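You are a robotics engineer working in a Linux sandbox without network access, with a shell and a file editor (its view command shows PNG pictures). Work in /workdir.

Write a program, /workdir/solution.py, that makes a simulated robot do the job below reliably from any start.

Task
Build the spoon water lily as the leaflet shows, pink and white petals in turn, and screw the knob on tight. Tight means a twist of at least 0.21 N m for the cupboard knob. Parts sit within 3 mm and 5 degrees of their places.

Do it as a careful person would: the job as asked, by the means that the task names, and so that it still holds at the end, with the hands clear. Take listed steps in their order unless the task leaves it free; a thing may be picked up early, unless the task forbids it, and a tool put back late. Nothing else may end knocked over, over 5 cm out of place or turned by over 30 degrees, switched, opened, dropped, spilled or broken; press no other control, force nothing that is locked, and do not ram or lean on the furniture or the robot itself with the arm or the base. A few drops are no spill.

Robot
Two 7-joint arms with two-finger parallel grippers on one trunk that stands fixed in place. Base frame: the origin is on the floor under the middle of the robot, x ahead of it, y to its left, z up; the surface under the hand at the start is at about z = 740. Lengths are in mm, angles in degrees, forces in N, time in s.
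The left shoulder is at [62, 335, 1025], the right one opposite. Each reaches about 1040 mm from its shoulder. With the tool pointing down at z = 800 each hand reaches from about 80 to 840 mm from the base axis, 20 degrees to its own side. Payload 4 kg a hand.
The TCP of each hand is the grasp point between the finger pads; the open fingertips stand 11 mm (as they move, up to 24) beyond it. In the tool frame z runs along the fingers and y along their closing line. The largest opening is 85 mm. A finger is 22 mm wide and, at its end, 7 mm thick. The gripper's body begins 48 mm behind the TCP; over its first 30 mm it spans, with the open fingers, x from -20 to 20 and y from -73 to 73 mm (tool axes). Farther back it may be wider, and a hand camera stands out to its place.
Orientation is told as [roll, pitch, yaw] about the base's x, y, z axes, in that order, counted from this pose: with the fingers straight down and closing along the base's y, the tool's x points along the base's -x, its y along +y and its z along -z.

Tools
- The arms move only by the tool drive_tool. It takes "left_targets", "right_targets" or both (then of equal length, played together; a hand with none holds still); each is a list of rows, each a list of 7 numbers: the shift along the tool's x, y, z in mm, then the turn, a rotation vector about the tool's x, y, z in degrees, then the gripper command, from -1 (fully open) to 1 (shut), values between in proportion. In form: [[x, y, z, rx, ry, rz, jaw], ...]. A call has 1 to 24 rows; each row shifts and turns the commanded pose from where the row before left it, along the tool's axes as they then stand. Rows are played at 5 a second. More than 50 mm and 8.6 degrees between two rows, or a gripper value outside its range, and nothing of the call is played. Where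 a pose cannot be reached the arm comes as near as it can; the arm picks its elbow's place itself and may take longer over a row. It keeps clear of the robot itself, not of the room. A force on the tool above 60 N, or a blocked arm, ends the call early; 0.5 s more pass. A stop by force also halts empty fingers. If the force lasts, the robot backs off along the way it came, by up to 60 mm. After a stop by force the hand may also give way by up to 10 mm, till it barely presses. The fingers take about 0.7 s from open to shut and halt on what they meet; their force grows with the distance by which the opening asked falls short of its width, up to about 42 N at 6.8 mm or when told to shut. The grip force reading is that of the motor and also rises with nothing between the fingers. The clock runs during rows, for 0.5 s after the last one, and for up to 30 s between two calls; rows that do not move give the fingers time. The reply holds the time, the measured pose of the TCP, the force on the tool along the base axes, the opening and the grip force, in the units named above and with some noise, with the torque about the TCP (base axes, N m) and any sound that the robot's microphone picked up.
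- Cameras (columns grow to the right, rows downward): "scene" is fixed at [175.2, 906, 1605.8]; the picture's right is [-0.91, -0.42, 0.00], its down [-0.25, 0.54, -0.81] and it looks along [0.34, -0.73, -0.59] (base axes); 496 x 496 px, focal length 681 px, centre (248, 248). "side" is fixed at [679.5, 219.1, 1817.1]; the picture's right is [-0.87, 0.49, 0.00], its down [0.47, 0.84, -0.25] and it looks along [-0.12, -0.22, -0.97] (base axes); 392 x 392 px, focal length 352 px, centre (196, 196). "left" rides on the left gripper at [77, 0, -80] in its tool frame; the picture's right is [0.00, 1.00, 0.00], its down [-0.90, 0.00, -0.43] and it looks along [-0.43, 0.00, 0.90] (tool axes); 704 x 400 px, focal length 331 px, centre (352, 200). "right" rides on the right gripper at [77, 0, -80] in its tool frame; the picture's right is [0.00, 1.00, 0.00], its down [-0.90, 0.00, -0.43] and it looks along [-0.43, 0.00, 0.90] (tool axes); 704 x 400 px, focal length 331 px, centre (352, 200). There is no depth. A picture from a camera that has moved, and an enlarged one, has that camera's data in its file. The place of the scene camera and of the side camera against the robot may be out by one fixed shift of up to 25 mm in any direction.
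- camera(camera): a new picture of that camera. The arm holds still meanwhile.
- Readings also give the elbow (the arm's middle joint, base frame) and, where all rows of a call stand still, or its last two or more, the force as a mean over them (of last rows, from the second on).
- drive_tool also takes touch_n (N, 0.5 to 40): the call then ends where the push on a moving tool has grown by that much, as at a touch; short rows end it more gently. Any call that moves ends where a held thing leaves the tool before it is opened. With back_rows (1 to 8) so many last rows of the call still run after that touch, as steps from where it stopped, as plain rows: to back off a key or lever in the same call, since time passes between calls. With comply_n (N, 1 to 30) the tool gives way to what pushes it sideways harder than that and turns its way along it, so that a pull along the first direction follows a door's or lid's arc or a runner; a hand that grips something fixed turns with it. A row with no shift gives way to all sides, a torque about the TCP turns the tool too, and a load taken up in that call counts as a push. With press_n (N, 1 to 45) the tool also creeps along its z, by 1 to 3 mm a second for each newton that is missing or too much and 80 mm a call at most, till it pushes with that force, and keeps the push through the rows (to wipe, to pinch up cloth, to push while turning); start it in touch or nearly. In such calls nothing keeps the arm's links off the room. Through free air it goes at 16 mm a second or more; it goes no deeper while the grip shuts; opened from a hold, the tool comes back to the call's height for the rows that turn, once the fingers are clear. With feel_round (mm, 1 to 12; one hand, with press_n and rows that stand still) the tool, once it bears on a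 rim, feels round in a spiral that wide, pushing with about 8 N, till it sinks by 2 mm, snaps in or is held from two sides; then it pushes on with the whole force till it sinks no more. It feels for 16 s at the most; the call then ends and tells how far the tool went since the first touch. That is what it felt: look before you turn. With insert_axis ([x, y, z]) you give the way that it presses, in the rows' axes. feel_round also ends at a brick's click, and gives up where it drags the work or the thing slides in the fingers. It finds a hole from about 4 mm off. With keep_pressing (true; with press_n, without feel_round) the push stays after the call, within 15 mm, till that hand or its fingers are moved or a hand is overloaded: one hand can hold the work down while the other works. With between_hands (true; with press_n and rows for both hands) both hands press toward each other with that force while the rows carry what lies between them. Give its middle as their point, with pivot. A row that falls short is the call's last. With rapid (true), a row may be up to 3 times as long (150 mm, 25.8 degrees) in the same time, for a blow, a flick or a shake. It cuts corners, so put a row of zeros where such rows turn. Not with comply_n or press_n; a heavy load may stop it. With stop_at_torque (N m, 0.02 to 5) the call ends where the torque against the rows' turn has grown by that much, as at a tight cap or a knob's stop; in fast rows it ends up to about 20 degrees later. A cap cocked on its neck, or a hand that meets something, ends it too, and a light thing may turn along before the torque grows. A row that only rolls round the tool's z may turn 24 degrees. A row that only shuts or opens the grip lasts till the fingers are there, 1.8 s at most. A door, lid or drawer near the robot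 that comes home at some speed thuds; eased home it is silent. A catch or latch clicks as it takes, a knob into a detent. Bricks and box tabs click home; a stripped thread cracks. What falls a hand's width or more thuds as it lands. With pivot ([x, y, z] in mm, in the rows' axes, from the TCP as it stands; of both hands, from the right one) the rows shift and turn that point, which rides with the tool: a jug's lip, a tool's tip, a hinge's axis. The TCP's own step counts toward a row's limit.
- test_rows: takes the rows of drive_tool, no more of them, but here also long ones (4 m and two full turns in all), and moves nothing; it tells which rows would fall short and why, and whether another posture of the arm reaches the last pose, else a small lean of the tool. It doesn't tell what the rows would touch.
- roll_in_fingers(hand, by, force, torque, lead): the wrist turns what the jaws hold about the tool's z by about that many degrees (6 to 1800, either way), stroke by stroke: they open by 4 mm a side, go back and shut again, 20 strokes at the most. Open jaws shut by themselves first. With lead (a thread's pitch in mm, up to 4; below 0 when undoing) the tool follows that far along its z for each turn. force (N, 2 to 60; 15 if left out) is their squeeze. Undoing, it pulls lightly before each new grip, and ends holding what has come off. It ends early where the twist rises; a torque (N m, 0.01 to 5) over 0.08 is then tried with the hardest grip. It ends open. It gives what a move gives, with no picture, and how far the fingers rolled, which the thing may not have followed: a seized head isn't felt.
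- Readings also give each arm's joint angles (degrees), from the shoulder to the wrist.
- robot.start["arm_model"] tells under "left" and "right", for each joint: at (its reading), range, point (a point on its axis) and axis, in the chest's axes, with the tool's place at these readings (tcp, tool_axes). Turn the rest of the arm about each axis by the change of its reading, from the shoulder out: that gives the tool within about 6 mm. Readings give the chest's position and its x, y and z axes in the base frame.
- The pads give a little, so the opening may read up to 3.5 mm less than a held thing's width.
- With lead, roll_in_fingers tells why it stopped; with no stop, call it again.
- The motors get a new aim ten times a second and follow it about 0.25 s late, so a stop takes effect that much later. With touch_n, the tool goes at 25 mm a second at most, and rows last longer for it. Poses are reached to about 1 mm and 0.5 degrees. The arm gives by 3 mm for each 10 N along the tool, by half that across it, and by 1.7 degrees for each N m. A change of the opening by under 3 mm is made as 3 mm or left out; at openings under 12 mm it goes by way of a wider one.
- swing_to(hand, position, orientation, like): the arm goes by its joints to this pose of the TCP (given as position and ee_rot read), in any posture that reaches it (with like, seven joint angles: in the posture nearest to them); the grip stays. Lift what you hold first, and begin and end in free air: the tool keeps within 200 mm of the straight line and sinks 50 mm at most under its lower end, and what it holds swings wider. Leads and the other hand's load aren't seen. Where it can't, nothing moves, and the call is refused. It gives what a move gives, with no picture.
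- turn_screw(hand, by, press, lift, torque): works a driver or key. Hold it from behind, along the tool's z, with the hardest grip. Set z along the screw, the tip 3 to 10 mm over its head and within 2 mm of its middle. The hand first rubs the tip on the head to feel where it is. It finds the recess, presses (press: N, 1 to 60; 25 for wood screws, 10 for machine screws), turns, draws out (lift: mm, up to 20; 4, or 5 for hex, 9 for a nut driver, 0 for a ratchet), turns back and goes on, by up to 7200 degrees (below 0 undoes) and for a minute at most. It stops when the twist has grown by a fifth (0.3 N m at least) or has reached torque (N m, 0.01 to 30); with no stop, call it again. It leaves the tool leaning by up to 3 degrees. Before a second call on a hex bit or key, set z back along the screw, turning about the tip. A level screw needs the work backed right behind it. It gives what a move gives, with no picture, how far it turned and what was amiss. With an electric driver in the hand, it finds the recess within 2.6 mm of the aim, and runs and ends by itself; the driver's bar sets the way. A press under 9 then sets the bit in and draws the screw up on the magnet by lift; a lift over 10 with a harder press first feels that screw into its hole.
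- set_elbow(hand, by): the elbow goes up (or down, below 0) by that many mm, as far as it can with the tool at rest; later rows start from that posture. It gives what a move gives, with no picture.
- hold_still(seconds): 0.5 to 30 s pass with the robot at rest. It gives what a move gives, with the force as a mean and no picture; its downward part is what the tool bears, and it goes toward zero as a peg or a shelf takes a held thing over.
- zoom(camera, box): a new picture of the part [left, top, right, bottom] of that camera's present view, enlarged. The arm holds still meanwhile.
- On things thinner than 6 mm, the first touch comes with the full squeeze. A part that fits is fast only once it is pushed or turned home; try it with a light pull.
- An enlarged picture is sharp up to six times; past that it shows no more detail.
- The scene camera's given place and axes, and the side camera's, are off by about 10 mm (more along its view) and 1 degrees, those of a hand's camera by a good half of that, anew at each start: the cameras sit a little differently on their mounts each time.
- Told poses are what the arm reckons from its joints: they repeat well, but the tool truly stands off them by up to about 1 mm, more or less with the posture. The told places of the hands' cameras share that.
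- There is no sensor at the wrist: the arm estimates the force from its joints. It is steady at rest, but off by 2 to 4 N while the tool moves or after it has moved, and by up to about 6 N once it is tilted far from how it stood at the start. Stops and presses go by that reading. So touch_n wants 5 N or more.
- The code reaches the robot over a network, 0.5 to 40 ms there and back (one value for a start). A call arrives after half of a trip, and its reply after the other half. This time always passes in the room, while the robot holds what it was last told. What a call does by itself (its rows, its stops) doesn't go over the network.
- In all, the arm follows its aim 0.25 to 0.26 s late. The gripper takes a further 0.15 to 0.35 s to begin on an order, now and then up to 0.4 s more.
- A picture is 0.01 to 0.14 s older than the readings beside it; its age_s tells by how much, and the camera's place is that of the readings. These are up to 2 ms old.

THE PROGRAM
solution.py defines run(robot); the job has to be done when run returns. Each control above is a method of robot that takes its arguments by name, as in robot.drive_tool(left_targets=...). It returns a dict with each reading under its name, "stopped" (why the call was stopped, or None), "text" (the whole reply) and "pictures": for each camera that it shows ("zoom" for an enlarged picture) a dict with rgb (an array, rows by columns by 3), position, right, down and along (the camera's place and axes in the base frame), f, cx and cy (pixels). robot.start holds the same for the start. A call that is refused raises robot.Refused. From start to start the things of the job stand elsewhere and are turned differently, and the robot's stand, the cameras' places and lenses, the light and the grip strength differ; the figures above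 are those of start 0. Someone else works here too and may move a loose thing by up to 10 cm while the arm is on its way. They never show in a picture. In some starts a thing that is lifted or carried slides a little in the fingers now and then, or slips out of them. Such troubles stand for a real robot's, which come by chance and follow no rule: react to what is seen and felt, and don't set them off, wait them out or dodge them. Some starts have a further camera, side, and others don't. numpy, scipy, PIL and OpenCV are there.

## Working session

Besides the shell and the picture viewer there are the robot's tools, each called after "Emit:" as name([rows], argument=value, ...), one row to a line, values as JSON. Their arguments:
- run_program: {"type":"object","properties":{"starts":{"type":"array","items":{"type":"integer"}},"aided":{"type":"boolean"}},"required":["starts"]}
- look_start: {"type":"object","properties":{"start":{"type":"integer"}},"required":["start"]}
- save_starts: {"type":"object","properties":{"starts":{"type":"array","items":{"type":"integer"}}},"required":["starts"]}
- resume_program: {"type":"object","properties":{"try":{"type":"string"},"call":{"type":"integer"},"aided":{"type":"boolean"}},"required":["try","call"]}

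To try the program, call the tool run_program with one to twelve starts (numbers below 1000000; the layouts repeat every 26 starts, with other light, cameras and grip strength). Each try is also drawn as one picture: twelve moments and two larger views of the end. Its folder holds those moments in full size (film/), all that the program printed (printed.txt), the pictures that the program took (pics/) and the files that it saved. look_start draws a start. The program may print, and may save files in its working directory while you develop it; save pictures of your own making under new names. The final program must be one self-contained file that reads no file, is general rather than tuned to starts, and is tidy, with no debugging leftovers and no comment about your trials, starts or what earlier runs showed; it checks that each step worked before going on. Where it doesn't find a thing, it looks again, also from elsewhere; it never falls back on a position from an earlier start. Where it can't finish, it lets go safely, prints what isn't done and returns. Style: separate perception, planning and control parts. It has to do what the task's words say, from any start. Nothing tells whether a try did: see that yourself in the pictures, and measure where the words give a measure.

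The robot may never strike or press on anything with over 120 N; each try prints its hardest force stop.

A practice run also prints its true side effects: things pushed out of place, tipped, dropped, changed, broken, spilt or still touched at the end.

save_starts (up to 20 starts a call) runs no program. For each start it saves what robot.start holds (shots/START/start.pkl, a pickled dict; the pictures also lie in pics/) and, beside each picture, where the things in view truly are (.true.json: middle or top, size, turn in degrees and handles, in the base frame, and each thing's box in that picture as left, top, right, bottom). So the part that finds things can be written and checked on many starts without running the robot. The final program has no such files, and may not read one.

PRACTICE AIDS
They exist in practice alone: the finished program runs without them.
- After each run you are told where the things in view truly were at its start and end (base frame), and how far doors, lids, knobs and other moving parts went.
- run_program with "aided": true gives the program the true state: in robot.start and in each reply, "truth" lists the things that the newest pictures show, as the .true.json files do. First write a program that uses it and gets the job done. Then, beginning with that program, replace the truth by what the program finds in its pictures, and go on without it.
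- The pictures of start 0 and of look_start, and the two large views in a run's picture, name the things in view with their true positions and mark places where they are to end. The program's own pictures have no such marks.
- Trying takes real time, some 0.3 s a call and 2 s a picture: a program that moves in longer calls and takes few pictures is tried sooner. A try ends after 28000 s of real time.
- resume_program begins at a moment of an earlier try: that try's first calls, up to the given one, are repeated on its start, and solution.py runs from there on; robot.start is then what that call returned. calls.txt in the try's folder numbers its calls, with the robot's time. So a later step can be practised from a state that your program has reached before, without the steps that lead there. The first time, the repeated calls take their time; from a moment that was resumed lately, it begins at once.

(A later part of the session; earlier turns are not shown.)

Emit:
run_program(starts=[216,217,218,219,220,221,222,223,224,225,226,227])

```text
start 216: the program ran to its end; ended at 1976 s after 1308 calls; force stops 0; side effects: none; picture: runs/065_start216/film.png
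truly, at the start (base frame, mm): lily stand middle [612.0, 20.0, 795.0], turned 176.0 degrees; tart tin middle [586.0, -238.0, 748.0], turned -85.0 degrees; large hub middle [560.0, -371.0, 756.0], turned 55.0 degrees; soup spoon middle [586.0, 405.0, 743.0], turned -145.0 degrees; soup spoon middle [628.0, 305.0, 767.0], turned 180.0 degrees; soup spoon middle [702.0, 498.0, 743.0], turned -47.0 degrees; soup spoon middle [635.0, 145.0, 743.0], turned -44.0 degrees; soup spoon middle [770.0, 156.0, 743.0], turned 124.0 degrees; soup spoon middle [735.0, 357.0, 743.0], turned -75.0 degrees; soup spoon middle [732.0, 245.0, 767.0], turned 0.0 degrees; soup spoon middle [886.0, 341.0, 743.0], turned -164.0 degrees; small hub middle [418.0, -166.0, 761.0], turned 73.0 degrees; teaspoon middle [682.0, -53.0, 742.0], turned -106.0 degrees; teaspoon middle [690.0, -446.0, 742.0], turned 98.0 degrees; teaspoon middle [810.0, -321.0, 742.0], turned -15.0 degrees; teaspoon middle [426.0, 27.0, 742.0], turned -54.0 degrees
truly, at the end (base frame, mm): lily stand middle [612.0, 20.0, 795.0], turned 176.0 degrees; tart tin middle [612.0, 20.0, 770.0], turned -90.0 degrees; large hub middle [612.0, 20.0, 780.0], turned 0.0 degrees; soup spoon middle [661.0, 69.0, 787.0], turned 45.0 degrees; soup spoon middle [542.0, 20.0, 787.0], turned 180.0 degrees; soup spoon middle [563.0, -29.0, 787.0], turned -135.0 degrees; soup spoon middle [612.0, -50.0, 787.0], turned -90.0 degrees; soup spoon middle [563.0, 69.0, 787.0], turned 135.0 degrees; soup spoon middle [681.0, 20.0, 787.0], turned 0.0 degrees; soup spoon middle [661.0, -29.0, 787.0], turned -45.0 degrees; soup spoon middle [612.0, 89.0, 787.0], turned 90.0 degrees; small hub middle [612.0, 20.0, 818.0], turned 134.0 degrees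; teaspoon middle [565.0, 8.0, 817.0], turned -166.0 degrees; teaspoon middle [646.0, -15.0, 817.0], turned -46.0 degrees; teaspoon middle [598.0, -26.0, 817.0], turned -106.0 degrees; teaspoon middle [659.0, 32.0, 817.0], turned 14.0 degrees
[214] Trying again: there is less room round the teaspoon than it seemed.
[272] Trying again: the teaspoon lies otherwise than it seemed.
[1306] The lily is built, and its knob is tightened with about 0.36 N m.

start 217: the program ran to its end; ended at 2001 s after 1342 calls; force stops 0; side effects: none; picture: runs/065_start217/film.png
truly, at the start (base frame, mm): lily stand middle [490.0, -52.0, 795.0], turned 85.0 degrees; tart tin middle [563.0, -292.0, 748.0], turned -83.0 degrees; large hub middle [590.0, -421.0, 756.0], turned -101.0 degrees; soup spoon middle [818.0, 337.0, 743.0], turned -115.0 degrees; soup spoon middle [449.0, 360.0, 743.0], turned 109.0 degrees; soup spoon middle [413.0, 54.0, 743.0], turned 93.0 degrees; soup spoon middle [570.0, 183.0, 761.0], turned -47.0 degrees; soup spoon middle [661.0, 439.0, 743.0], turned -63.0 degrees; soup spoon middle [418.0, 309.0, 743.0], turned -53.0 degrees; soup spoon middle [675.0, 171.0, 743.0], turned 59.0 degrees; soup spoon middle [616.0, 74.0, 743.0], turned -43.0 degrees; small hub middle [539.0, -537.0, 761.0], turned -179.0 degrees; teaspoon middle [621.0, -54.0, 742.0], turned -18.0 degrees; teaspoon middle [554.0, -206.0, 742.0], turned 110.0 degrees; teaspoon middle [830.0, -432.0, 742.0], turned -115.0 degrees; teaspoon middle [926.0, -324.0, 742.0], turned -150.0 degrees
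truly, at the end (base frame, mm): lily stand middle [490.0, -52.0, 795.0], turned 85.0 degrees; tart tin middle [490.0, -53.0, 770.0], turned -88.0 degrees; large hub middle [490.0, -51.0, 780.0], turned -135.0 degrees; soup spoon middle [440.0, -2.0, 787.0], turned 135.0 degrees; soup spoon middle [490.0, 18.0, 787.0], turned 90.0 degrees; soup spoon middle [539.0, -100.0, 787.0], turned -45.0 degrees; soup spoon middle [559.0, -51.0, 787.0], turned 0.0 degrees; soup spoon middle [539.0, -2.0, 787.0], turned 45.0 degrees; soup spoon middle [420.0, -52.0, 787.0], turned -180.0 degrees; soup spoon middle [440.0, -100.0, 787.0], turned -135.0 degrees; soup spoon middle [490.0, -121.0, 787.0], turned -90.0 degrees; small hub middle [491.0, -52.0, 818.0], turned -136.0 degrees; teaspoon middle [479.0, -5.0, 817.0], turned 104.0 degrees; teaspoon middle [526.0, -18.0, 817.0], turned 44.0 degrees; teaspoon middle [502.0, -100.0, 817.0], turned -76.0 degrees; teaspoon middle [456.0, -86.0, 817.0], turned -136.0 degrees
[310] Trying again: a swing was stopped: stopped (right hand): the held thing left the tool; the commanded pose is n
[479] Trying again: the white spoon has slipped out.
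[481] Trying again: a move was stopped: stopped in row 1 (left hand): the held thing left the tool; the commanded po
[872] Trying again: a move was stopped: stopped in row 3 (right hand): the held thing left the tool; the commanded p
[1340] The lily is built, and its knob is tightened with about 0.29 N m.

start 218: the program ran to its end; ended at 1732 s after 1140 calls; force stops 0; side effects: none; picture: runs/065_start218/film.png
truly, at the start (base frame, mm): lily stand middle [443.0, 15.0, 795.0], turned 157.0 degrees; tart tin middle [515.0, -272.0, 748.0], turned -93.0 degrees; large hub middle [536.0, -389.0, 756.0], turned -91.0 degrees; soup spoon middle [457.0, 303.0, 743.0], turned -3.0 degrees; soup spoon middle [712.0, 199.0, 743.0], turned 30.0 degrees; soup spoon middle [413.0, 195.0, 743.0], turned -167.0 degrees; soup spoon middle [594.0, -77.0, 743.0], turned -53.0 degrees; soup spoon middle [794.0, 366.0, 743.0], turned -146.0 degrees; soup spoon middle [545.0, 182.0, 743.0], turned 177.0 degrees; soup spoon middle [688.0, -2.0, 743.0], turned 104.0 degrees; soup spoon middle [600.0, 23.0, 743.0], turned 132.0 degrees; small hub middle [666.0, -455.0, 761.0], turned -153.0 degrees; teaspoon middle [694.0, -178.0, 742.0], turned 100.0 degrees; teaspoon middle [387.0, -413.0, 742.0], turned 180.0 degrees; teaspoon middle [830.0, -480.0, 742.0], turned 47.0 degrees; teaspoon middle [425.0, -109.0, 742.0], turned -40.0 degrees
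truly, at the end (base frame, mm): lily stand middle [442.0, 15.0, 795.0], turned 156.0 degrees; tart tin middle [443.0, 15.0, 770.0], turned -110.0 degrees; large hub middle [443.0, 15.0, 780.0], turned -136.0 degrees; soup spoon middle [444.0, 84.0, 787.0], turned 89.0 degrees; soup spoon middle [493.0, 62.0, 787.0], turned 44.0 degrees; soup spoon middle [373.0, 16.0, 787.0], turned 179.0 degrees; soup spoon middle [395.0, 65.0, 787.0], turned 134.0 degrees; soup spoon middle [512.0, 13.0, 787.0], turned -1.0 degrees; soup spoon middle [393.0, -33.0, 787.0], turned -136.0 degrees; soup spoon middle [441.0, -55.0, 787.0], turned -91.0 degrees; soup spoon middle [491.0, -36.0, 787.0], turned -46.0 degrees; small hub middle [442.0, 15.0, 818.0], turned -91.0 degrees; teaspoon middle [440.0, -33.0, 817.0], turned -91.0 degrees; teaspoon middle [399.0, -9.0, 817.0], turned -151.0 degrees; teaspoon middle [442.0, 64.0, 817.0], turned 89.0 degrees; teaspoon middle [484.0, 39.0, 817.0], turned 29.0 degrees
[525] Trying again: there is less room round the pink spoon than it seemed.
[1138] The lily is built, and its knob is tightened with about 0.37 N m.

start 219: the program ran to its end; ended at 2214 s after 1473 calls; force stops 0; side effects: none; picture: runs/065_start219/film.png
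truly, at the start (base frame, mm): lily stand middle [746.0, 124.0, 795.0], turned 2.0 degrees; tart tin middle [600.0, -129.0, 748.0], turned 9.0 degrees; large hub middle [416.0, -200.0, 756.0], turned 19.0 degrees; soup spoon middle [510.0, 283.0, 743.0], turned -90.0 degrees; soup spoon middle [648.0, 141.0, 743.0], turned -89.0 degrees; soup spoon middle [546.0, 50.0, 743.0], turned 123.0 degrees; soup spoon middle [522.0, 392.0, 743.0], turned 129.0 degrees; soup spoon middle [778.0, 574.0, 743.0], turned -131.0 degrees; soup spoon middle [530.0, 160.0, 743.0], turned 177.0 degrees; soup spoon middle [588.0, 480.0, 743.0], turned 56.0 degrees; soup spoon middle [732.0, 235.0, 767.0], turned 0.0 degrees; small hub middle [852.0, -400.0, 761.0], turned 164.0 degrees; teaspoon middle [639.0, -306.0, 742.0], turned -34.0 degrees; teaspoon middle [712.0, -178.0, 760.0], turned -42.0 degrees; teaspoon middle [513.0, -40.0, 742.0], turned 33.0 degrees; teaspoon middle [754.0, 34.0, 742.0], turned -122.0 degrees
truly, at the end (base frame, mm): lily stand middle [709.0, 146.0, 795.0], turned -13.0 degrees; tart tin middle [710.0, 146.0, 770.0], turned 11.0 degrees; large hub middle [710.0, 146.0, 780.0], turned 132.0 degrees; soup spoon middle [658.0, 99.0, 787.0], turned -138.0 degrees; soup spoon middle [779.0, 142.0, 787.0], turned -3.0 degrees; soup spoon middle [756.0, 95.0, 787.0], turned -48.0 degrees; soup spoon middle [706.0, 77.0, 787.0], turned -93.0 degrees; soup spoon middle [663.0, 198.0, 787.0], turned 132.0 degrees; soup spoon middle [640.0, 150.0, 787.0], turned 177.0 degrees; soup spoon middle [762.0, 192.0, 787.0], turned 42.0 degrees; soup spoon middle [714.0, 216.0, 787.0], turned 87.0 degrees; small hub middle [709.0, 146.0, 818.0], turned -107.0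 degrees; teaspoon middle [742.0, 110.0, 817.0], turned -47.0 degrees; teaspoon middle [694.0, 100.0, 817.0], turned -107.0 degrees; teaspoon middle [724.0, 192.0, 817.0], turned 73.0 degrees; teaspoon middle [662.0, 135.0, 817.0], turned -167.0 degrees
[1158] Trying again: the teaspoon is not between the fingers as it should be.
[1468] The lily is built, and its knob is tightened with about 0.30 N m.

start 220: the program ran to its end; ended at 2068 s after 1336 calls; force stops 0; side effects: none; picture: runs/065_start220/film.png
truly, at the start (base frame, mm): lily stand middle [601.0, -194.0, 795.0], turned -3.0 degrees; tart tin middle [470.0, -384.0, 748.0], turned 10.0 degrees; large hub middle [440.0, -551.0, 756.0], turned 21.0 degrees; soup spoon middle [464.0, 234.0, 743.0], turned 164.0 degrees; soup spoon middle [664.0, -41.0, 743.0], turned -93.0 degrees; soup spoon middle [581.0, 181.0, 761.0], turned 2.0 degrees; soup spoon middle [364.0, 56.0, 743.0], turned -147.0 degrees; soup spoon middle [600.0, 69.0, 763.0], turned 51.0 degrees; soup spoon middle [842.0, 127.0, 743.0], turned 83.0 degrees; soup spoon middle [466.0, -131.0, 743.0], turned 78.0 degrees; soup spoon middle [767.0, 175.0, 743.0], turned 135.0 degrees; small hub middle [616.0, -539.0, 761.0], turned 148.0 degrees; teaspoon middle [761.0, -53.0, 742.0], turned 121.0 degrees; teaspoon middle [668.0, -359.0, 765.0], turned -176.0 degrees; teaspoon middle [672.0, -410.0, 765.0], turned -176.0 degrees; teaspoon middle [470.0, -260.0, 742.0], turned 128.0 degrees
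truly, at the end (base frame, mm): lily stand middle [601.0, -193.0, 795.0], turned -4.0 degrees; tart tin middle [602.0, -193.0, 770.0], turned -133.0 degrees; large hub middle [602.0, -194.0, 780.0], turned 0.0 degrees; soup spoon middle [553.0, -144.0, 787.0], turned 135.0 degrees; soup spoon middle [602.0, -263.0, 787.0], turned -90.0 degrees; soup spoon middle [651.0, -145.0, 787.0], turned 45.0 degrees; soup spoon middle [602.0, -124.0, 787.0], turned 90.0 degrees; soup spoon middle [553.0, -243.0, 787.0], turned -135.0 degrees; soup spoon middle [671.0, -194.0, 787.0], turned 0.0 degrees; soup spoon middle [651.0, -243.0, 787.0], turned -45.0 degrees; soup spoon middle [532.0, -194.0, 787.0], turned 180.0 degrees; small hub middle [601.0, -194.0, 818.0], turned 76.0 degrees; teaspoon middle [566.0, -160.0, 817.0], turned 136.0 degrees; teaspoon middle [589.0, -241.0, 817.0], turned -104.0 degrees; teaspoon middle [636.0, -228.0, 817.0], turned -44.0 degrees; teaspoon middle [554.0, -207.0, 817.0], turned -164.0 degrees
[1038] Trying again: there is less room round the teaspoon than it seemed.
[1115] Trying again: the arm has no room to take the teaspoon so.
[1334] The lily is built, and its knob is tightened with about 0.41 N m.

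start 221: the program ran to its end; ended at 2444 s after 1559 calls; force stops 0; side effects: none; picture: runs/065_start221/film.png
truly, at the start (base frame, mm): lily stand middle [643.0, 11.0, 795.0], turned -98.0 degrees; tart tin middle [509.0, -223.0, 748.0], turned -92.0 degrees; large hub middle [604.0, -484.0, 756.0], turned -134.0 degrees; soup spoon middle [570.0, 334.0, 743.0], turned 91.0 degrees; soup spoon middle [759.0, 446.0, 743.0], turned 142.0 degrees; soup spoon middle [793.0, 280.0, 743.0], turned -173.0 degrees; soup spoon middle [481.0, 214.0, 743.0], turned 102.0 degrees; soup spoon middle [379.0, 101.0, 743.0], turned -67.0 degrees; soup spoon middle [502.0, 334.0, 743.0], turned 158.0 degrees; soup spoon middle [649.0, 118.0, 743.0], turned 17.0 degrees; soup spoon middle [750.0, -34.0, 743.0], turned 90.0 degrees; small hub middle [598.0, -369.0, 761.0], turned 56.0 degrees; teaspoon middle [481.0, -28.0, 742.0], turned -137.0 degrees; teaspoon middle [766.0, -389.0, 742.0], turned -73.0 degrees; teaspoon middle [604.0, -71.0, 742.0], turned -89.0 degrees; teaspoon middle [547.0, 71.0, 742.0], turned -119.0 degrees
truly, at the end (base frame, mm): lily stand middle [645.0, 11.0, 795.0], turned -114.0 degrees; tart tin middle [645.0, 12.0, 770.0], turned -76.0 degrees; large hub middle [645.0, 11.0, 780.0], turned -121.0 degrees; soup spoon middle [705.0, -25.0, 787.0], turned -31.0 degrees; soup spoon middle [578.0, -5.0, 787.0], turned -166.0 degrees; soup spoon middle [682.0, 70.0, 787.0], turned 59.0 degrees; soup spoon middle [713.0, 27.0, 787.0], turned 14.0 degrees; soup spoon middle [586.0, 48.0, 787.0], turned 149.0 degrees; soup spoon middle [629.0, 79.0, 787.0], turned 104.0 degrees; soup spoon middle [609.0, -48.0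, 787.0], turned -121.0 degrees; soup spoon middle [662.0, -57.0, 787.0], turned -76.0 degrees; small hub middle [644.0, 11.0, 818.0], turned 121.0 degrees; teaspoon middle [693.0, 11.0, 817.0], turned 1.0 degrees; teaspoon middle [619.0, 53.0, 817.0], turned 121.0 degrees; teaspoon middle [620.0, -32.0, 817.0], turned -119.0 degrees; teaspoon middle [595.0, 10.0, 817.0], turned -179.0 degrees
[363] Trying again: there is less room round the pink spoon than it seemed.
[425] Trying again: the white spoon is no longer where it was.
[713] Trying again: there is less room round the white spoon than it seemed.
[1157] Trying again: there is less room round the teaspoon than it seemed.
[1556] The lily is built, and its knob is tightened with about 0.28 N m.

start 222: the program ran to its end; ended at 1891 s after 1305 calls; force stops 0; side effects: none; picture: runs/065_start222/film.png
truly, at the start (base frame, mm): lily stand middle [611.0, -191.0, 795.0], turned 129.0 degrees; tart tin middle [515.0, -355.0, 748.0], turned -175.0 degrees; large hub middle [338.0, -235.0, 756.0], turned -53.0 degrees; soup spoon middle [500.0, 185.0, 743.0], turned 162.0 degrees; soup spoon middle [813.0, 307.0, 743.0], turned -180.0 degrees; soup spoon middle [581.0, -50.0, 743.0], turned -173.0 degrees; soup spoon middle [538.0, 112.0, 743.0], turned 26.0 degrees; soup spoon middle [374.0, 3.0, 743.0], turned 59.0 degrees; soup spoon middle [682.0, 155.0, 767.0], turned 0.0 degrees; soup spoon middle [860.0, 138.0, 743.0], turned 152.0 degrees; soup spoon middle [679.0, -10.0, 743.0], turned -160.0 degrees; small hub middle [692.0, -545.0, 761.0], turned 179.0 degrees; teaspoon middle [493.0, -198.0, 742.0], turned 120.0 degrees; teaspoon middle [761.0, -160.0, 742.0], turned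 -111.0 degrees; teaspoon middle [811.0, -397.0, 742.0], turned -19.0 degrees; teaspoon middle [540.0, -583.0, 742.0], turned 176.0 degrees
truly, at the end (base frame, mm): lily stand middle [611.0, -191.0, 795.0], turned 128.0 degrees; tart tin middle [611.0, -191.0, 770.0], turned -169.0 degrees; large hub middle [610.0, -191.0, 780.0], turned -91.0 degrees; soup spoon middle [660.0, -143.0, 787.0], turned 44.0 degrees; soup spoon middle [541.0, -190.0, 787.0], turned 179.0 degrees; soup spoon middle [658.0, -242.0, 787.0], turned -46.0 degrees; soup spoon middle [680.0, -193.0, 787.0], turned -1.0 degrees; soup spoon middle [561.0, -240.0, 787.0], turned -136.0 degrees; soup spoon middle [612.0, -122.0, 787.0], turned 89.0 degrees; soup spoon middle [563.0, -141.0, 787.0], turned 134.0 degrees; soup spoon middle [608.0, -261.0, 787.0], turned -91.0 degrees; small hub middle [610.0, -191.0, 818.0], turned 134.0 degrees; teaspoon middle [657.0, -179.0, 817.0], turned 14.0 degrees; teaspoon middle [644.0, -225.0, 817.0], turned -46.0 degrees; teaspoon middle [623.0, -144.0, 817.0], turned 74.0 degrees; teaspoon middle [563.0, -203.0, 817.0], turned -166.0 degrees
[208] Trying again: the white spoon is no longer where it was.
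[291] Trying again: a move was stopped: stopped in row 3 (right hand): the held thing left the tool; the commanded p
[649] Trying again: the pink spoon is not between the fingers as it should be.
[770] Trying again: a move was stopped: stopped in row 3 (right hand): the held thing left the tool; the commanded p
[1303] The lily is built, and its knob is tightened with about 0.40 N m.

start 223: the program ran to its end; ended at 2053 s after 1390 calls; force stops 0; side effects: none; picture: runs/065_start223/film.png
truly, at the start (base frame, mm): lily stand middle [390.0, 117.0, 795.0], turned 82.0 degrees; tart tin middle [536.0, -223.0, 748.0], turned -86.0 degrees; large hub middle [837.0, -414.0, 756.0], turned 179.0 degrees; soup spoon middle [519.0, 312.0, 743.0], turned 25.0 degrees; soup spoon middle [753.0, 395.0, 743.0], turned 167.0 degrees; soup spoon middle [693.0, 236.0, 743.0], turned -85.0 degrees; soup spoon middle [638.0, -67.0, 743.0], turned 19.0 degrees; soup spoon middle [687.0, 91.0, 743.0], turned -136.0 degrees; soup spoon middle [540.0, 415.0, 743.0], turned 175.0 degrees; soup spoon middle [785.0, 280.0, 743.0], turned 49.0 degrees; soup spoon middle [414.0, 275.0, 743.0], turned -1.0 degrees; small hub middle [533.0, -379.0, 761.0], turned 139.0 degrees; teaspoon middle [667.0, -411.0, 742.0], turned 120.0 degrees; teaspoon middle [587.0, 35.0, 742.0], turned 160.0 degrees; teaspoon middle [400.0, -337.0, 742.0], turned -70.0 degrees; teaspoon middle [721.0, -129.0, 760.0], turned -164.0 degrees
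truly, at the end (base frame, mm): lily stand middle [390.0, 117.0, 795.0], turned 82.0 degrees; tart tin middle [391.0, 117.0, 770.0], turned -59.0 degrees; large hub middle [390.0, 117.0, 780.0], turned 21.0 degrees; soup spoon middle [326.0, 92.0, 787.0], turned -159.0 degrees; soup spoon middle [362.0, 54.0, 787.0], turned -114.0 degrees; soup spoon middle [416.0, 53.0, 787.0], turned -69.0 degrees; soup spoon middle [327.0, 145.0, 787.0], turned 156.0 degrees; soup spoon middle [455.0, 142.0, 787.0], turned 21.0 degrees; soup spoon middle [454.0, 90.0, 787.0], turned -24.0 degrees; soup spoon middle [365.0, 182.0, 787.0], turned 111.0 degrees; soup spoon middle [419.0, 181.0, 787.0], turned 66.0 degrees; small hub middle [390.0, 117.0, 818.0], turned -100.0 degrees; teaspoon middle [428.0, 86.0, 817.0], turned -40.0 degrees; teaspoon middle [353.0, 148.0, 817.0], turned 140.0 degrees; teaspoon middle [436.0, 134.0, 817.0], turned 20.0 degrees; teaspoon middle [399.0, 165.0, 817.0], turned 80.0 degrees
[173] Trying again: a move was stopped: stopped in row 3 (right hand): the held thing left the tool; the commanded p
[213] Trying again: a swing was stopped: stopped (right hand): the held thing left the tool; the commanded pose is n
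[394] Trying again: a swing was stopped: stopped (left hand): the held thing left the tool; the commanded pose is no
[513] Trying again: the white spoon is no longer where it was.
[1058] Trying again: there is less room round the teaspoon than it seemed.
[1117] Trying again: a move was stopped: stopped in row 3 (right hand): the held thing left the tool; the commanded p
[1217] Trying again: there is less room round the teaspoon than it seemed.
[1387] The lily is built, and its knob is tightened with about 0.31 N m.

start 224: the program ran to its end; ended at 2216 s after 1568 calls; force stops 0; side effects: none; picture: runs/065_start224/film.png
truly, at the start (base frame, mm): lily stand middle [654.0, -154.0, 795.0], turned 96.0 degrees; tart tin middle [470.0, -208.0, 748.0], turned -179.0 degrees; large hub middle [525.0, -450.0, 756.0], turned -90.0 degrees; soup spoon middle [828.0, 166.0, 743.0], turned 123.0 degrees; soup spoon middle [329.0, 172.0, 743.0], turned 30.0 degrees; soup spoon middle [616.0, 119.0, 760.0], turned -9.0 degrees; soup spoon middle [436.0, -19.0, 743.0], turned -83.0 degrees; soup spoon middle [756.0, 298.0, 743.0], turned 65.0 degrees; soup spoon middle [474.0, 266.0, 743.0], turned -117.0 degrees; soup spoon middle [506.0, -16.0, 743.0], turned -23.0 degrees; soup spoon middle [473.0, 99.0, 743.0], turned 60.0 degrees; small hub middle [427.0, -352.0, 761.0], turned -42.0 degrees; teaspoon middle [615.0, 37.0, 742.0], turned -44.0 degrees; teaspoon middle [507.0, -358.0, 742.0], turned 40.0 degrees; teaspoon middle [663.0, -436.0, 742.0], turned 3.0 degrees; teaspoon middle [691.0, -293.0, 761.0], turned -146.0 degrees
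truly, at the end (base frame, mm): lily stand middle [652.0, -146.0, 795.0], turned 92.0 degrees; tart tin middle [652.0, -145.0, 770.0], turned -162.0 degrees; large hub middle [652.0, -146.0, 780.0], turned 146.0 degrees; soup spoon middle [595.0, -107.0, 787.0], turned 146.0 degrees; soup spoon middle [640.0, -78.0, 787.0], turned 101.0 degrees; soup spoon middle [692.0, -88.0, 790.0], turned 56.0 degrees; soup spoon middle [665.0, -214.0, 787.0], turned -79.0 degrees; soup spoon middle [709.0, -186.0, 787.0], turned -34.0 degrees; soup spoon middle [584.0, -160.0, 787.0], turned -169.0 degrees; soup spoon middle [614.0, -204.0, 787.0], turned -124.0 degrees; soup spoon middle [721.0, -133.0, 787.0], turned 11.0 degrees; small hub middle [652.0, -146.0, 818.0], turned 72.0 degrees; teaspoon middle [615.0, 37.0, 742.0], turned -44.0 degrees; teaspoon middle [507.0, -358.0, 742.0], turned 40.0 degrees; teaspoon middle [663.0, -436.0, 742.0], turned 3.0 degrees; teaspoon middle [568.0, -212.0, 742.0], turned -168.0 degrees
[219] Trying again: the teaspoon is not between the fingers as it should be.
[247] Trying again: there is less room round the teaspoon than it seemed.
[424] Trying again: the white spoon is no longer where it was.
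[827] Trying again: a swing was stopped: stopped (right hand): the held thing left the tool; the commanded pose is n
[1139] Trying again: the teaspoon is no longer where it was.
[1507] Trying again: the stand is not between the fingers as it should be.
[1521] Trying again: the stand is not between the fingers as it should be.
[1565] Trying again: the lily is nowhere to be seen.
[1566] Stopped: a step keeps failing. Not built in: teaspoon, disc, knob.

start 225: the program ran to its end; ended at 2020 s after 1354 calls; force stops 0; side effects: none; picture: runs/065_start225/film.png
truly, at the start (base frame, mm): lily stand middle [695.0, 75.0, 795.0], turned -80.0 degrees; tart tin middle [540.0, -249.0, 748.0], turned -96.0 degrees; large hub middle [532.0, -373.0, 756.0], turned -97.0 degrees; soup spoon middle [563.0, 297.0, 743.0], turned 99.0 degrees; soup spoon middle [381.0, 320.0, 743.0], turned -71.0 degrees; soup spoon middle [504.0, 407.0, 743.0], turned 113.0 degrees; soup spoon middle [543.0, -41.0, 743.0], turned -40.0 degrees; soup spoon middle [518.0, 191.0, 743.0], turned 136.0 degrees; soup spoon middle [697.0, 230.0, 743.0], turned -84.0 degrees; soup spoon middle [750.0, 295.0, 743.0], turned 23.0 degrees; soup spoon middle [694.0, 508.0, 743.0], turned -92.0 degrees; small hub middle [415.0, -148.0, 761.0], turned -2.0 degrees; teaspoon middle [561.0, 13.0, 742.0], turned 137.0 degrees; teaspoon middle [650.0, -393.0, 742.0], turned 0.0 degrees; teaspoon middle [658.0, -277.0, 760.0], turned 91.0 degrees; teaspoon middle [672.0, -90.0, 742.0], turned 0.0 degrees
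truly, at the end (base frame, mm): lily stand middle [673.0, 88.0, 795.0], turned -82.0 degrees; tart tin middle [674.0, 87.0, 770.0], turned -92.0 degrees; large hub middle [674.0, 88.0, 780.0], turned 178.0 degrees; soup spoon middle [676.0, 157.0, 787.0], turned 88.0 degrees; soup spoon middle [627.0, 139.0, 787.0], turned 133.0 degrees; soup spoon middle [672.0, 18.0, 787.0], turned -92.0 degrees; soup spoon middle [721.0, 37.0, 787.0], turned -47.0 degrees; soup spoon middle [604.0, 90.0, 787.0], turned 178.0 degrees; soup spoon middle [624.0, 40.0, 787.0], turned -137.0 degrees; soup spoon middle [743.0, 86.0, 787.0], turned -2.0 degrees; soup spoon middle [725.0, 135.0, 787.0], turned 43.0 degrees; small hub middle [674.0, 88.0, 818.0], turned -63.0 degrees; teaspoon middle [696.0, 45.0, 817.0], turned -63.0 degrees; teaspoon middle [652.0, 132.0, 817.0], turned 117.0 degrees; teaspoon middle [647.0, 47.0, 817.0], turned -123.0 degrees; teaspoon middle [700.0, 129.0, 817.0], turned 57.0 degrees
[841] Trying again: the teaspoon has slipped out.
[843] Trying again: a move was stopped: stopped in row 1 (right hand): the held thing left the tool; the commanded p
[1351] The lily is built, and its knob is tightened with about 0.29 N m.

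start 226: the program ran to its end; ended at 1942 s after 1293 calls; force stops 0; side effects: none; picture: runs/065_start226/film.png
truly, at the start (base frame, mm): lily stand middle [553.0, 46.0, 795.0], turned 86.0 degrees; tart tin middle [572.0, -272.0, 748.0], turned -93.0 degrees; large hub middle [420.0, -391.0, 756.0], turned -37.0 degrees; soup spoon middle [558.0, 205.0, 743.0], turned 4.0 degrees; soup spoon middle [834.0, 352.0, 743.0], turned -101.0 degrees; soup spoon middle [631.0, 288.0, 767.0], turned 172.0 degrees; soup spoon middle [788.0, -131.0, 743.0], turned 122.0 degrees; soup spoon middle [475.0, 236.0, 743.0], turned 77.0 degrees; soup spoon middle [650.0, 356.0, 763.0], turned 23.0 degrees; soup spoon middle [683.0, 498.0, 743.0], turned -78.0 degrees; soup spoon middle [737.0, 117.0, 743.0], turned -41.0 degrees; small hub middle [601.0, -453.0, 761.0], turned 6.0 degrees; teaspoon middle [710.0, -227.0, 765.0], turned -176.0 degrees; teaspoon middle [539.0, -175.0, 742.0], turned 10.0 degrees; teaspoon middle [675.0, -109.0, 742.0], turned 97.0 degrees; teaspoon middle [810.0, -482.0, 742.0], turned 44.0 degrees
truly, at the end (base frame, mm): lily stand middle [553.0, 46.0, 795.0], turned 85.0 degrees; tart tin middle [553.0, 46.0, 770.0], turned -109.0 degrees; large hub middle [554.0, 47.0, 780.0], turned -91.0 degrees; soup spoon middle [553.0, -23.0, 787.0], turned -91.0 degrees; soup spoon middle [506.0, 97.0, 787.0], turned 134.0 degrees; soup spoon middle [484.0, 48.0, 787.0], turned 179.0 degrees; soup spoon middle [604.0, 95.0, 787.0], turned 44.0 degrees; soup spoon middle [623.0, 45.0, 787.0], turned -1.0 degrees; soup spoon middle [601.0, -4.0, 787.0], turned -46.0 degrees; soup spoon middle [555.0, 116.0, 787.0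], turned 89.0 degrees; soup spoon middle [504.0, -2.0, 787.0], turned -136.0 degrees; small hub middle [553.0, 46.0, 818.0], turned -62.0 degrees; teaspoon middle [530.0, 89.0, 817.0], turned 118.0 degrees; teaspoon middle [576.0, 3.0, 817.0], turned -62.0 degrees; teaspoon middle [602.0, 44.0, 817.0], turned -2.0 degrees; teaspoon middle [527.0, 5.0, 817.0], turned -122.0 degrees
[1071] Trying again: a move was stopped: stopped in row 3 (right hand): the force on the tool changed by as much as w
[1075] PRESS 36 N swing_to
[1075] Trying again: a swing was stopped: stopped (right hand): the arm was blocked (forearm on something outside); t
[1077] PRESS 63 N swing_to
[1077] Trying again: a swing was stopped: stopped (right hand): the arm was blocked (forearm on something outside); t
[1079] Trying again: a swing was stopped: stopped (right hand): the arm was blocked (forearm on something outside); t
[1291] The lily is built, and its knob is tightened with about 0.30 N m.

start 227: the program ran to its end; ended at 2076 s after 1341 calls; force stops 0; side effects: none; picture: runs/065_start227/film.png
truly, at the start (base frame, mm): lily stand middle [625.0, 50.0, 795.0], turned -90.0 degrees; tart tin middle [324.0, -217.0, 748.0], turned -149.0 degrees; large hub middle [407.0, -15.0, 756.0], turned 76.0 degrees; soup spoon middle [492.0, 480.0, 743.0], turned 31.0 degrees; soup spoon middle [618.0, 155.0, 743.0], turned -177.0 degrees; soup spoon middle [483.0, 367.0, 743.0], turned -8.0 degrees; soup spoon middle [578.0, 235.0, 767.0], turned -180.0 degrees; soup spoon middle [773.0, 387.0, 743.0], turned -27.0 degrees; soup spoon middle [385.0, 146.0, 743.0], turned 53.0 degrees; soup spoon middle [685.0, 165.0, 743.0], turned 59.0 degrees; soup spoon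 middle [513.0, -44.0, 743.0], turned 93.0 degrees; small hub middle [498.0, -153.0, 761.0], turned -60.0 degrees; teaspoon middle [717.0, -2.0, 742.0], turned -89.0 degrees; teaspoon middle [640.0, -54.0, 742.0], turned 174.0 degrees; teaspoon middle [585.0, -136.0, 742.0], turned -99.0 degrees; teaspoon middle [484.0, -307.0, 742.0], turned -128.0 degrees
truly, at the end (base frame, mm): lily stand middle [625.0, 50.0, 795.0], turned -90.0 degrees; tart tin middle [626.0, 51.0, 770.0], turned -118.0 degrees; large hub middle [625.0, 51.0, 780.0], turned 168.0 degrees; soup spoon middle [612.0, -17.0, 787.0], turned -102.0 degrees; soup spoon middle [567.0, 12.0, 787.0], turned -147.0 degrees; soup spoon middle [639.0, 119.0, 787.0], turned 78.0 degrees; soup spoon middle [683.0, 89.0, 787.0], turned 33.0 degrees; soup spoon middle [693.0, 37.0, 787.0], turned -12.0 degrees; soup spoon middle [663.0, -7.0, 787.0], turned -57.0 degrees; soup spoon middle [557.0, 65.0, 787.0], turned 168.0 degrees; soup spoon middle [587.0, 109.0, 787.0], turned 123.0 degrees; small hub middle [625.0, 50.0, 818.0], turned -41.0 degrees; teaspoon middle [662.0, 18.0, 817.0], turned -41.0 degrees; teaspoon middle [579.0, 34.0, 817.0], turned -161.0 degrees; teaspoon middle [589.0, 82.0, 817.0], turned 139.0 degrees; teaspoon middle [616.0, 2.0, 817.0], turned -101.0 degrees
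[497] Trying again: there is less room round the white spoon than it seemed.
[505] Trying again: the arm has no room to take the pink spoon so.
[743] Trying again: a move was stopped: stopped in row 3 (left hand): the held thing left the tool; the commanded po
[1164] Trying again: the arm has no room to take the teaspoon so.
[1338] The lily is built, and its knob is tightened with about 0.28 N m.
```

```bash
cd /workdir; awk -F'[][ ]' '$2>=1040 && $2<=1100' runs/065_start226/log.txt | cut -c1-420
```

```text
[1041 1434s]    measure_base d=[-0.35  0.74 -0.52] r=[ 0.  0. -1.] score 0.79 n210 
[1043 1435s]    check_hold d=[ 0.25 -0.03  0.17] r=[ 0.  -0.2  0.1] score 0.79 n120 
[1047 1439s]    check_hold d=[-0.02  0.03  0.28] r=[0.2 0.2 0.3] score 0.79 n120 
[1049 1440s]    measure_base d=[-0.16 -0.13  0.05] r=[-0.   0.  -0.1] score 0.73 n24 
[1056 1450s]    insert slot 1 lean 1 d=[ 0.38 -0.37 -0.48] r=[-0.2  0.1  0.2] F=[-1.1, -3.3, 3.1]  
[1059 1453s]    let_go [564.5  64.2 801.7] yaw58.2 tilt0.2  
[1061 1454s]    confirm d=[ 0.49 -0.15 -0.21] r=[-0.2  1.1  0.4] score 0.81 n158 
[1061 1454s] TAKE right teaspoon [ 787.1 -505.2  740.3] yaw43.6 tilt28.2 pitch-40 roll-0 w8 lean12 RELAY slot 4 cost 1.4
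[1071 1473s]    call drive_tool {'touch_n': 14} stopped: stopped in row 3 (right hand): touch {} [787.2, -501.7, 795.9] [-0.9, -1.1, -0.7] 17.2 [0.4, -0.23, -0.03]
[1071 1475s]    close_in FAIL score 0.79 n116 [ 786.5 -504.9  741.1] yaw44.4 tilt27.5
[1071 1475s] PRINT Trying again: a move was stopped: stopped in row 3 (right hand): the force on the tool changed by as much as was asked; the commanded pose now lies on the row's line, as far along as the tool got.
[1071 1475s]    at right [ -17.   73.    0.   27.  -10.   74. -116.] [ 787. -502.  796.] open 17.2
[1072 1477s] TAKE right teaspoon [ 785.8 -505.4  742. ] yaw44.5 tilt27.8 pitch-50 roll-0 w8 lean22 RELAY slot 4 cost 2.4
[1075 1481s] PRINT PRESS 36 N swing_to
[1075 1481s]    PRESS 36 N swing_to {'position': array([ 787.15, -504.15,  901.77]), 'orientation': array([  0.  , -22.2 ,  44.52]), 'like': array([ -21.83,   64.23,    0.  ,   29.28,  -20.74,   77.99, -110.81])} before [([-5.3, -2.3, 6.2, 126.4, 0.6, 55.9, 101.3], [300.0, 379.6, 959.8]), ([-17.6, 63.6, 0.3, 27.8, -10.3, 82.4, -116.7], [767.0, -497.5, 901.0])] now [([-5.3, -2.3, 6.1, 126.4, 0.6, 55.9, 101.2], [300.1,
[1075 1481s]    call swing_to {} stopped: stopped (right hand): the arm was blocked (forearm on something outside) {'the right forearm leant on something, up to 46 N': '', 'stops so far': 1} [790.0, -471.6, 913.4] [0.6, -1.8, -0.3] 17.2 [0.41, 0.07, 0.01]
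[1075 1482s] PRINT Trying again: a swing was stopped: stopped (right hand): the arm was blocked (forearm on something outside); the commanded pose is now the measured one.
[1075 1482s]    at right [ -18.   63.    0.   28.  -18.   80. -112.] [ 790. -472.  913.] open 17.2
[1076 1484s] TAKE right teaspoon [ 785.8 -505.4  742. ] yaw44.5 tilt27.8 pitch-50 roll-0 w8 lean22 RELAY slot 4 cost 3.4
[1077 1484s] PRINT PRESS 63 N swing_to
[1077 1484s]    PRESS 63 N swing_to {'position': array([ 787.15, -504.15,  901.77]), 'orientation': array([  0.  , -22.2 ,  44.52]), 'like': array([ -21.83,   64.23,    0.  ,   29.28,  -20.74,   77.99, -110.81])} before [([-5.3, -2.3, 6.2, 126.4, 0.6, 55.9, 101.3], [300.2, 379.9, 959.6]), ([-18.4, 63.5, 0.2, 28.1, -18.3, 79.8, -112.5], [790.7, -471.5, 913.0])] now [([-5.3, -2.3, 6.1, 126.4, 0.6, 55.9, 101.2], [300.0,
[1077 1484s]    call swing_to {} stopped: stopped (right hand): the arm was blocked (forearm on something outside) {'the right forearm leant on something, up to 65 N': '', 'stops so far': 2} [799.0, -460.9, 919.3] [-0.6, -1.8, -1.2] 17.2 [0.52, -0.14, 0.01]
[1077 1487s] PRINT Trying again: a swing was stopped: stopped (right hand): the arm was blocked (forearm on something outside); the commanded pose is now the measured one.
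[1077 1487s]    at right [ -19.   63.   -1.   29.  -20.   78. -111.] [ 799. -461.  919.] open 17.2
[1078 1488s] TAKE right teaspoon [ 785.8 -505.4  742. ] yaw44.5 tilt27.8 pitch-50 roll-0 w8 lean22 RELAY slot 4 cost 4.4
[1079 1488s]    call swing_to {} stopped: stopped (right hand): the arm was blocked (forearm on something outside) {'the right forearm leant on something, up to 65 N': '', 'stops so far': 3} [798.8, -450.6, 917.3] [-0.8, -1.4, -1.2] 17.2 [0.42, -0.16, -0.05]
[1079 1492s] PRINT Trying again: a swing was stopped: stopped (right hand): the arm was blocked (forearm on something outside); the commanded pose is now the measured one.
[1079 1492s]    at right [ -18.   62.   -1.   31.  -20.   76. -111.] [ 799. -451.  917.] open 17.2
[1080 1493s] TAKE right teaspoon [ 785.8 -505.4  742. ] yaw44.5 tilt27.8 pitch-45 roll-0 w28 lean17 RELAY slot 4 cost 5.0
[1090 1507s]    close_in d=[ 1.17  0.07 -0.72] r=[-0.2 -0.2 -0.2] score 0.81 n332 
[1097 1514s]    check_hold d=[-0.09  0.11 -0.12] r=[ 0.8 -0.1  0.8] score 0.82 n139 
[1097 1514s]    take width 27.9  
```

```bash
cd /workdir && awk -F'[][ ]' '$2>=925' runs/065_start224/log.txt | grep -v "check_hold\|look_over\| take \|let_go" | cut -c1-175
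```

```text
[930 1314s]    measure_base d=[ 0.26  0.45 -1.32] r=[-0.1 -0.   0.1] score 0.81 n348 
[940 1329s]    call drive_tool {'touch_n': 15} stopped: stopped in row 4 (right hand): the held thing left the tool {} [651.0, -73.6, 890.3] [-0.4, -1.4, 1.3] 0.0 [0.41, 0.06,
[951 1344s]    find_lily d=[-53.22  58.15   0.83] r=[ 0.1  0.1 -5.2] score 0.79 n413 
[966 1355s]    drag pull [  0. 100.   0.] moved {'stand': array([  7.7, 261.4,   0. ])}  
[966 1355s] TAKE right stand [ 652.9 -152.9  743. ] yaw-16.4 tilt0.6 pitch-0 roll-0 w6 lean1 DRAG slot None cost 6.2
[973 1377s]    measure_base d=[ 0.75  0.31 -0.94] r=[-0.1 -0.   0.1] score 0.82 n351 
[981 1390s]    call drive_tool {'touch_n': 15} stopped: stopped in row 11 (right hand): the held thing left the tool {} [654.2, -51.2, 883.5] [0.2, 0.3, -0.4] 0.0 [0.05, 0.09,
[992 1406s]    find_lily d=[-72.38  70.63   0.56] r=[ 0.2 -0.1  4.2] score 0.78 n403 
[1007 1417s]    drag pull [  0. 100.   0.] moved {'stand': array([  9.8, 362.5,   0. ])}  
[1007 1417s] TAKE right stand [ 652.7 -152.7  743. ] yaw-12.1 tilt0.6 pitch-0 roll-0 w6 lean1 DRAG slot None cost 6.2
[1014 1438s]    measure_base d=[ 0.65  0.45 -1.21] r=[-0.1 -0.   0. ] score 0.80 n352 
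[1023 1448s]    call drive_tool {'touch_n': 15} stopped: stopped in row 24 (right hand): the held thing left the tool {} [655.8, -80.2, 890.7] [0.5, -0.2, -0.1] 0.0 [0.07, -0.
[1034 1468s]    find_lily d=[-43.59  56.06   0.89] r=[ 0.1 -0.  -2.9] score 0.80 n417 
[1049 1479s]    drag pull [  0. 100.   0.] moved {'stand': array([ 13.4, 434.3,   0. ])}  
[1049 1479s] TAKE right stand [ 650.1 -151.6  742.9] yaw-15.0 tilt0.7 pitch-0 roll-0 w6 lean1 DRAG slot None cost 6.2
[1056 1500s]    measure_base d=[ 0.65  0.11 -1.01] r=[-0.1 -0.   0.1] score 0.81 n349 
[1063 1508s]    call drive_tool {'touch_n': 15} stopped: stopped in row 18 (right hand): touch {} [652.9, -112.6, 886.0] [-2.8, -7.5, 1.3] 4.9 [0.09, -0.11, -0.15]
[1064 1512s]    call drive_tool {} stopped: stopped in row 2 (right hand): the held thing left the tool {} [652.9, -109.0, 882.0] [0.1, -0.6, 0.5] 0.0 [0.21, 0.11, -0.07]
[1074 1523s]    find_lily d=[-23.22  27.82   0.44] r=[0.2 0.1 3.8] score 0.82 n421 
[1089 1534s]    drag pull [  0. 100.   0.] moved {'stand': array([ 16.6, 472.7,   0. ])}  
[1089 1534s] TAKE right stand [ 649.5 -149.2  742.5] yaw-11.2 tilt0.9 pitch-0 roll-0 w6 lean1 DRAG slot None cost 6.2
[1096 1556s]    measure_base d=[ 0.7  -0.04 -0.52] r=[-0.1 -0.  -0. ] score 0.81 n348 
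[1106 1572s]    call drive_tool {'touch_n': 15} stopped: stopped in row 10 (right hand): the held thing left the tool {} [649.9, -45.8, 883.8] [-0.6, -1.0, -0.1] 0.0 [0.23, 0.
[1117 1587s]    find_lily d=[-71.05  73.61   0.41] r=[ 0.3 -0.1 -8.1] score 0.80 n402 
[1132 1598s]    review -teaspoon [ 599.6 -207.6  740.7] yaw-167.7 tilt28.6; +teaspoon [ 591.3 -192.1  777.1] yaw-176.4 tilt69.4 s0.71
[1132 1598s]    drag pull [  0. 100.   0.] moved {'stand': array([ 17.2, 574.6,   0. ])}  cpu5
[1132 1598s] TAKE right teaspoon [ 591.3 -192.1  777.1] yaw-176.4 tilt69.4 pitch-56 roll-30 w0 lean9 DRAG slot None cost 6.0
[1139 1622s]    LOSE teaspoon [ 591.3 -192.1  777.1] yaw-176.4 tilt69.4 opening 0.0
[1139 1622s]    close_in FAIL score 0.42 n49 [ 604.  -201.2  808.1] yaw146.1 tilt96.5
[1139 1622s] PRINT Trying again: the teaspoon is no longer where it was.
[1139 1622s]    at right [  2.  44.  -2.  92. -10.  45.  48.] [ 570. -246.  803.] open 0.0
[1157 1636s]    review +teaspoon [ 599.5 -206.5  740.6] yaw-166.1 tilt27.4 s0.75
[1157 1636s] TAKE right stand [ 654.3 -149.   743. ] yaw-19.3 tilt1.2 pitch-0 roll-0 w6 lean1 DRAG slot None cost 6.1
[1165 1662s]    measure_base d=[ 0.6   0.62 -1.1 ] r=[-0.1 -0.   0.1] score 0.81 n350 
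[1175 1677s]    call drive_tool {'touch_n': 15} stopped: stopped in row 7 (right hand): the held thing left the tool {} [657.1, -55.3, 888.2] [-0.4, -1.1, 0.3] 0.0 [0.29, -0.0
[1186 1692s]    find_lily d=[-66.24  65.25   0.52] r=[ 0.2  0.  -3.7] score 0.80 n408 
[1201 1703s]    drag pull [  0. 100.   0.] moved {'stand': array([ 20.5, 667.2,   0. ])}  
[1201 1703s] TAKE right stand [ 650.5 -149.3  743. ] yaw-23.0 tilt1.3 pitch-0 roll-0 w6 lean1 DRAG slot None cost 6.1
[1208 1724s]    measure_base d=[ 0.44  0.35 -1.11] r=[-0.2 -0.  -0. ] score 0.82 n351 
[1218 1739s]    call drive_tool {'touch_n': 15} stopped: stopped in row 6 (right hand): the held thing left the tool {} [654.5, -58.7, 888.1] [-0.7, -1.0, 0.4] 0.0 [0.24, -0.2
[1229 1753s]    find_lily d=[-69.37  55.78   0.47] r=[-0.   0.1  5.9] score 0.79 n409 
[1244 1764s]    drag pull [  0. 100.   0.] moved {'stand': array([ 23.7, 756.2,   0. ])}  
[1244 1764s] TAKE right stand [ 650.7 -149.2  742.9] yaw-17.1 tilt1.3 pitch-0 roll-0 w6 lean1 DRAG slot None cost 6.1
[1251 1785s]    measure_base d=[ 0.49  0.08 -1.06] r=[-0.2 -0.  -0.2] score 0.82 n351 
[1258 1798s]    call drive_tool {'touch_n': 15} stopped: stopped in row 11 (right hand): the held thing left the tool {} [651.1, -44.8, 883.6] [-1.6, -2.1, -2.4] 0.0 [0.5, -0.
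[1269 1813s]    find_lily d=[-76.75  67.75   0.9 ] r=[  0.2   0.1 -13.9] score 0.80 n400 
[1284 1824s]    drag pull [  0. 100.   0.] moved {'stand': array([ 23.6, 858.9,   0. ])}  
[1284 1824s] TAKE right stand [ 652.3 -148.6  743.2] yaw-31.0 tilt1.5 pitch-0 roll-0 w6 lean1 DRAG slot None cost 6.2
[1292 1846s]    measure_base d=[-0.62  1.03 -1.2 ] r=[-0. -0.  0.] score 0.79 n367 
[1313 1875s]    find_lily d=[-35.3   56.32   0.16] r=[ 0.  -0.2  4. ] score 0.79 n420 
[1327 1884s]    drag pull [35.   60.62  0.  ] moved {'stand': array([ 58.6, 916. ,   0. ])}  
[1327 1884s] TAKE right stand [ 654.4 -150.6  742.6] yaw-27.1 tilt1.5 pitch-0 roll-0 w6 lean1 DRAG slot None cost 6.2
[1334 1903s]    measure_base d=[-0.15  0.32 -0.81] r=[-0.1 -0.   0.1] score 0.80 n368 
[1351 1928s]    find_lily d=[-28.04  60.19   0.07] r=[ 0.1  0.  -3.3] score 0.79 n420 
[1365 1937s]    drag pull [35.   60.62  0.  ] moved {'stand': array([ 92.9, 974.5,   0. ])}  
[1365 1937s] TAKE right stand [ 653.2 -148.6  742.1] yaw-30.3 tilt1.5 pitch-0 roll-0 w6 lean2 DRAG slot None cost 6.2
[1372 1955s]    measure_base d=[-0.42  0.39 -0.3 ] r=[-0.1  0.  -0. ] score 0.80 n369 
[1393 1984s]    find_lily d=[-32.5   58.95   0.66] r=[ 0.2 -0.1  3.7] score 0.80 n420 
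[1407 1993s]    drag pull [35.   60.62  0.  ] moved {'stand': array([ 128.7, 1032.6,    0. ])}  
[1407 1993s] TAKE right stand [ 653.6 -148.6  742.6] yaw-26.6 tilt1.7 pitch-0 roll-0 w6 lean2 DRAG slot None cost 6.2
[1414 2012s]    measure_base d=[ 0.21  0.73 -0.89] r=[-0.1  0.   0. ] score 0.79 n369 
[1433 2038s]    find_lily d=[-26.77  62.87   0.95] r=[-0.  -0.  10.8] score 0.80 n421 
[1447 2047s]    drag pull [35.   60.62  0.  ] moved {'stand': array([ 165.6, 1089.9,    0. ])}  
[1447 2047s] TAKE right stand [ 652.2 -148.7  743. ] yaw-15.8 tilt1.7 pitch-0 roll-0 w6 lean2 DRAG slot None cost 6.1
[1455 2072s]    measure_base d=[ 0.14  0.44 -0.67] r=[-0.1  0.   0.1] score 0.83 n355 
[1465 2087s]    call drive_tool {'touch_n': 15} stopped: stopped in row 9 (right hand): the held thing left the tool {} [657.3, -51.0, 889.7] [0.2, -1.1, 0.5] 0.0 [0.32, 0.15,
[1476 2103s]    find_lily d=[-63.28  68.46   2.24] r=[-0.1  0.3 -2.4] score 0.80 n407 
[1491 2114s]    drag pull [  0. 100.   0.] moved {'stand': array([ 169.9, 1185.3,    0. ])}  
[1491 2114s] TAKE right stand [ 651.9 -147.1  745.1] yaw-17.8 tilt1.7 pitch-0 roll-0 w6 lean2 DRAG slot None cost 6.5
[1498 2135s]    measure_base d=[1.66 1.23 0.15] r=[-0.1  0.  -0.1] score 0.77 n349 
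[1507 2146s]    LOSE stand [ 649.8 -146.7  745.2] yaw-17.8 tilt1.7 opening 17.8
[1507 2146s] PRINT Trying again: the stand is not between the fingers as it should be.
[1507 2146s]    at right [ 17.  51.  -3.  57.   3.  74. 142.] [ 651. -143.  886.] open 17.8
[1508 2147s] TAKE right stand [ 649.8 -146.7  745.2] yaw-17.8 tilt1.7 pitch-0 roll-0 w6 lean2 DRAG slot None cost 7.0
[1515 2162s]    measure_base d=[1.64 0.52 2.24] r=[-0.  -0.1 -0.7] score 0.57 n351 
[1521 2169s]    LOSE stand [ 648.1 -145.7  747.5] yaw-17.8 tilt1.7 opening 17.8
[1521 2169s] PRINT Trying again: the stand is not between the fingers as it should be.
[1521 2169s]    at right [ 17.  51.  -3.  56.   4.  74. 142.] [ 650. -142.  888.] open 17.8
[1522 2171s] TAKE left small hub [ 648.9 -144.3  803.2] yaw125.2 tilt0.3 pitch20 roll3 w24 lean15 CLEAR slot None cost 0.5
[1565 2209s]    find_lily FAIL score 0.44 n397 [ 645.1 -143.9  806.4] yaw126.9 tilt0.2
[1565 2209s]    measure_base FAIL score 0.44 n397 [ 645.1 -143.9  806.4] yaw126.9 tilt0.2
[1565 2209s]    line_up FAIL score 0.44 n397 [ 645.1 -143.9  806.4] yaw126.9 tilt0.2
[1565 2209s] PRINT Trying again: the lily is nowhere to be seen.
[1565 2209s]    at left [55. 43.  0. 47. 22. 75. -9.] [ 545. -159. 1051.] open 85.0
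[1566 2211s] PRINT Stopped: a step keeps failing. Not built in: teaspoon, disc, knob.
[1568 2216s] END cpu 392
```

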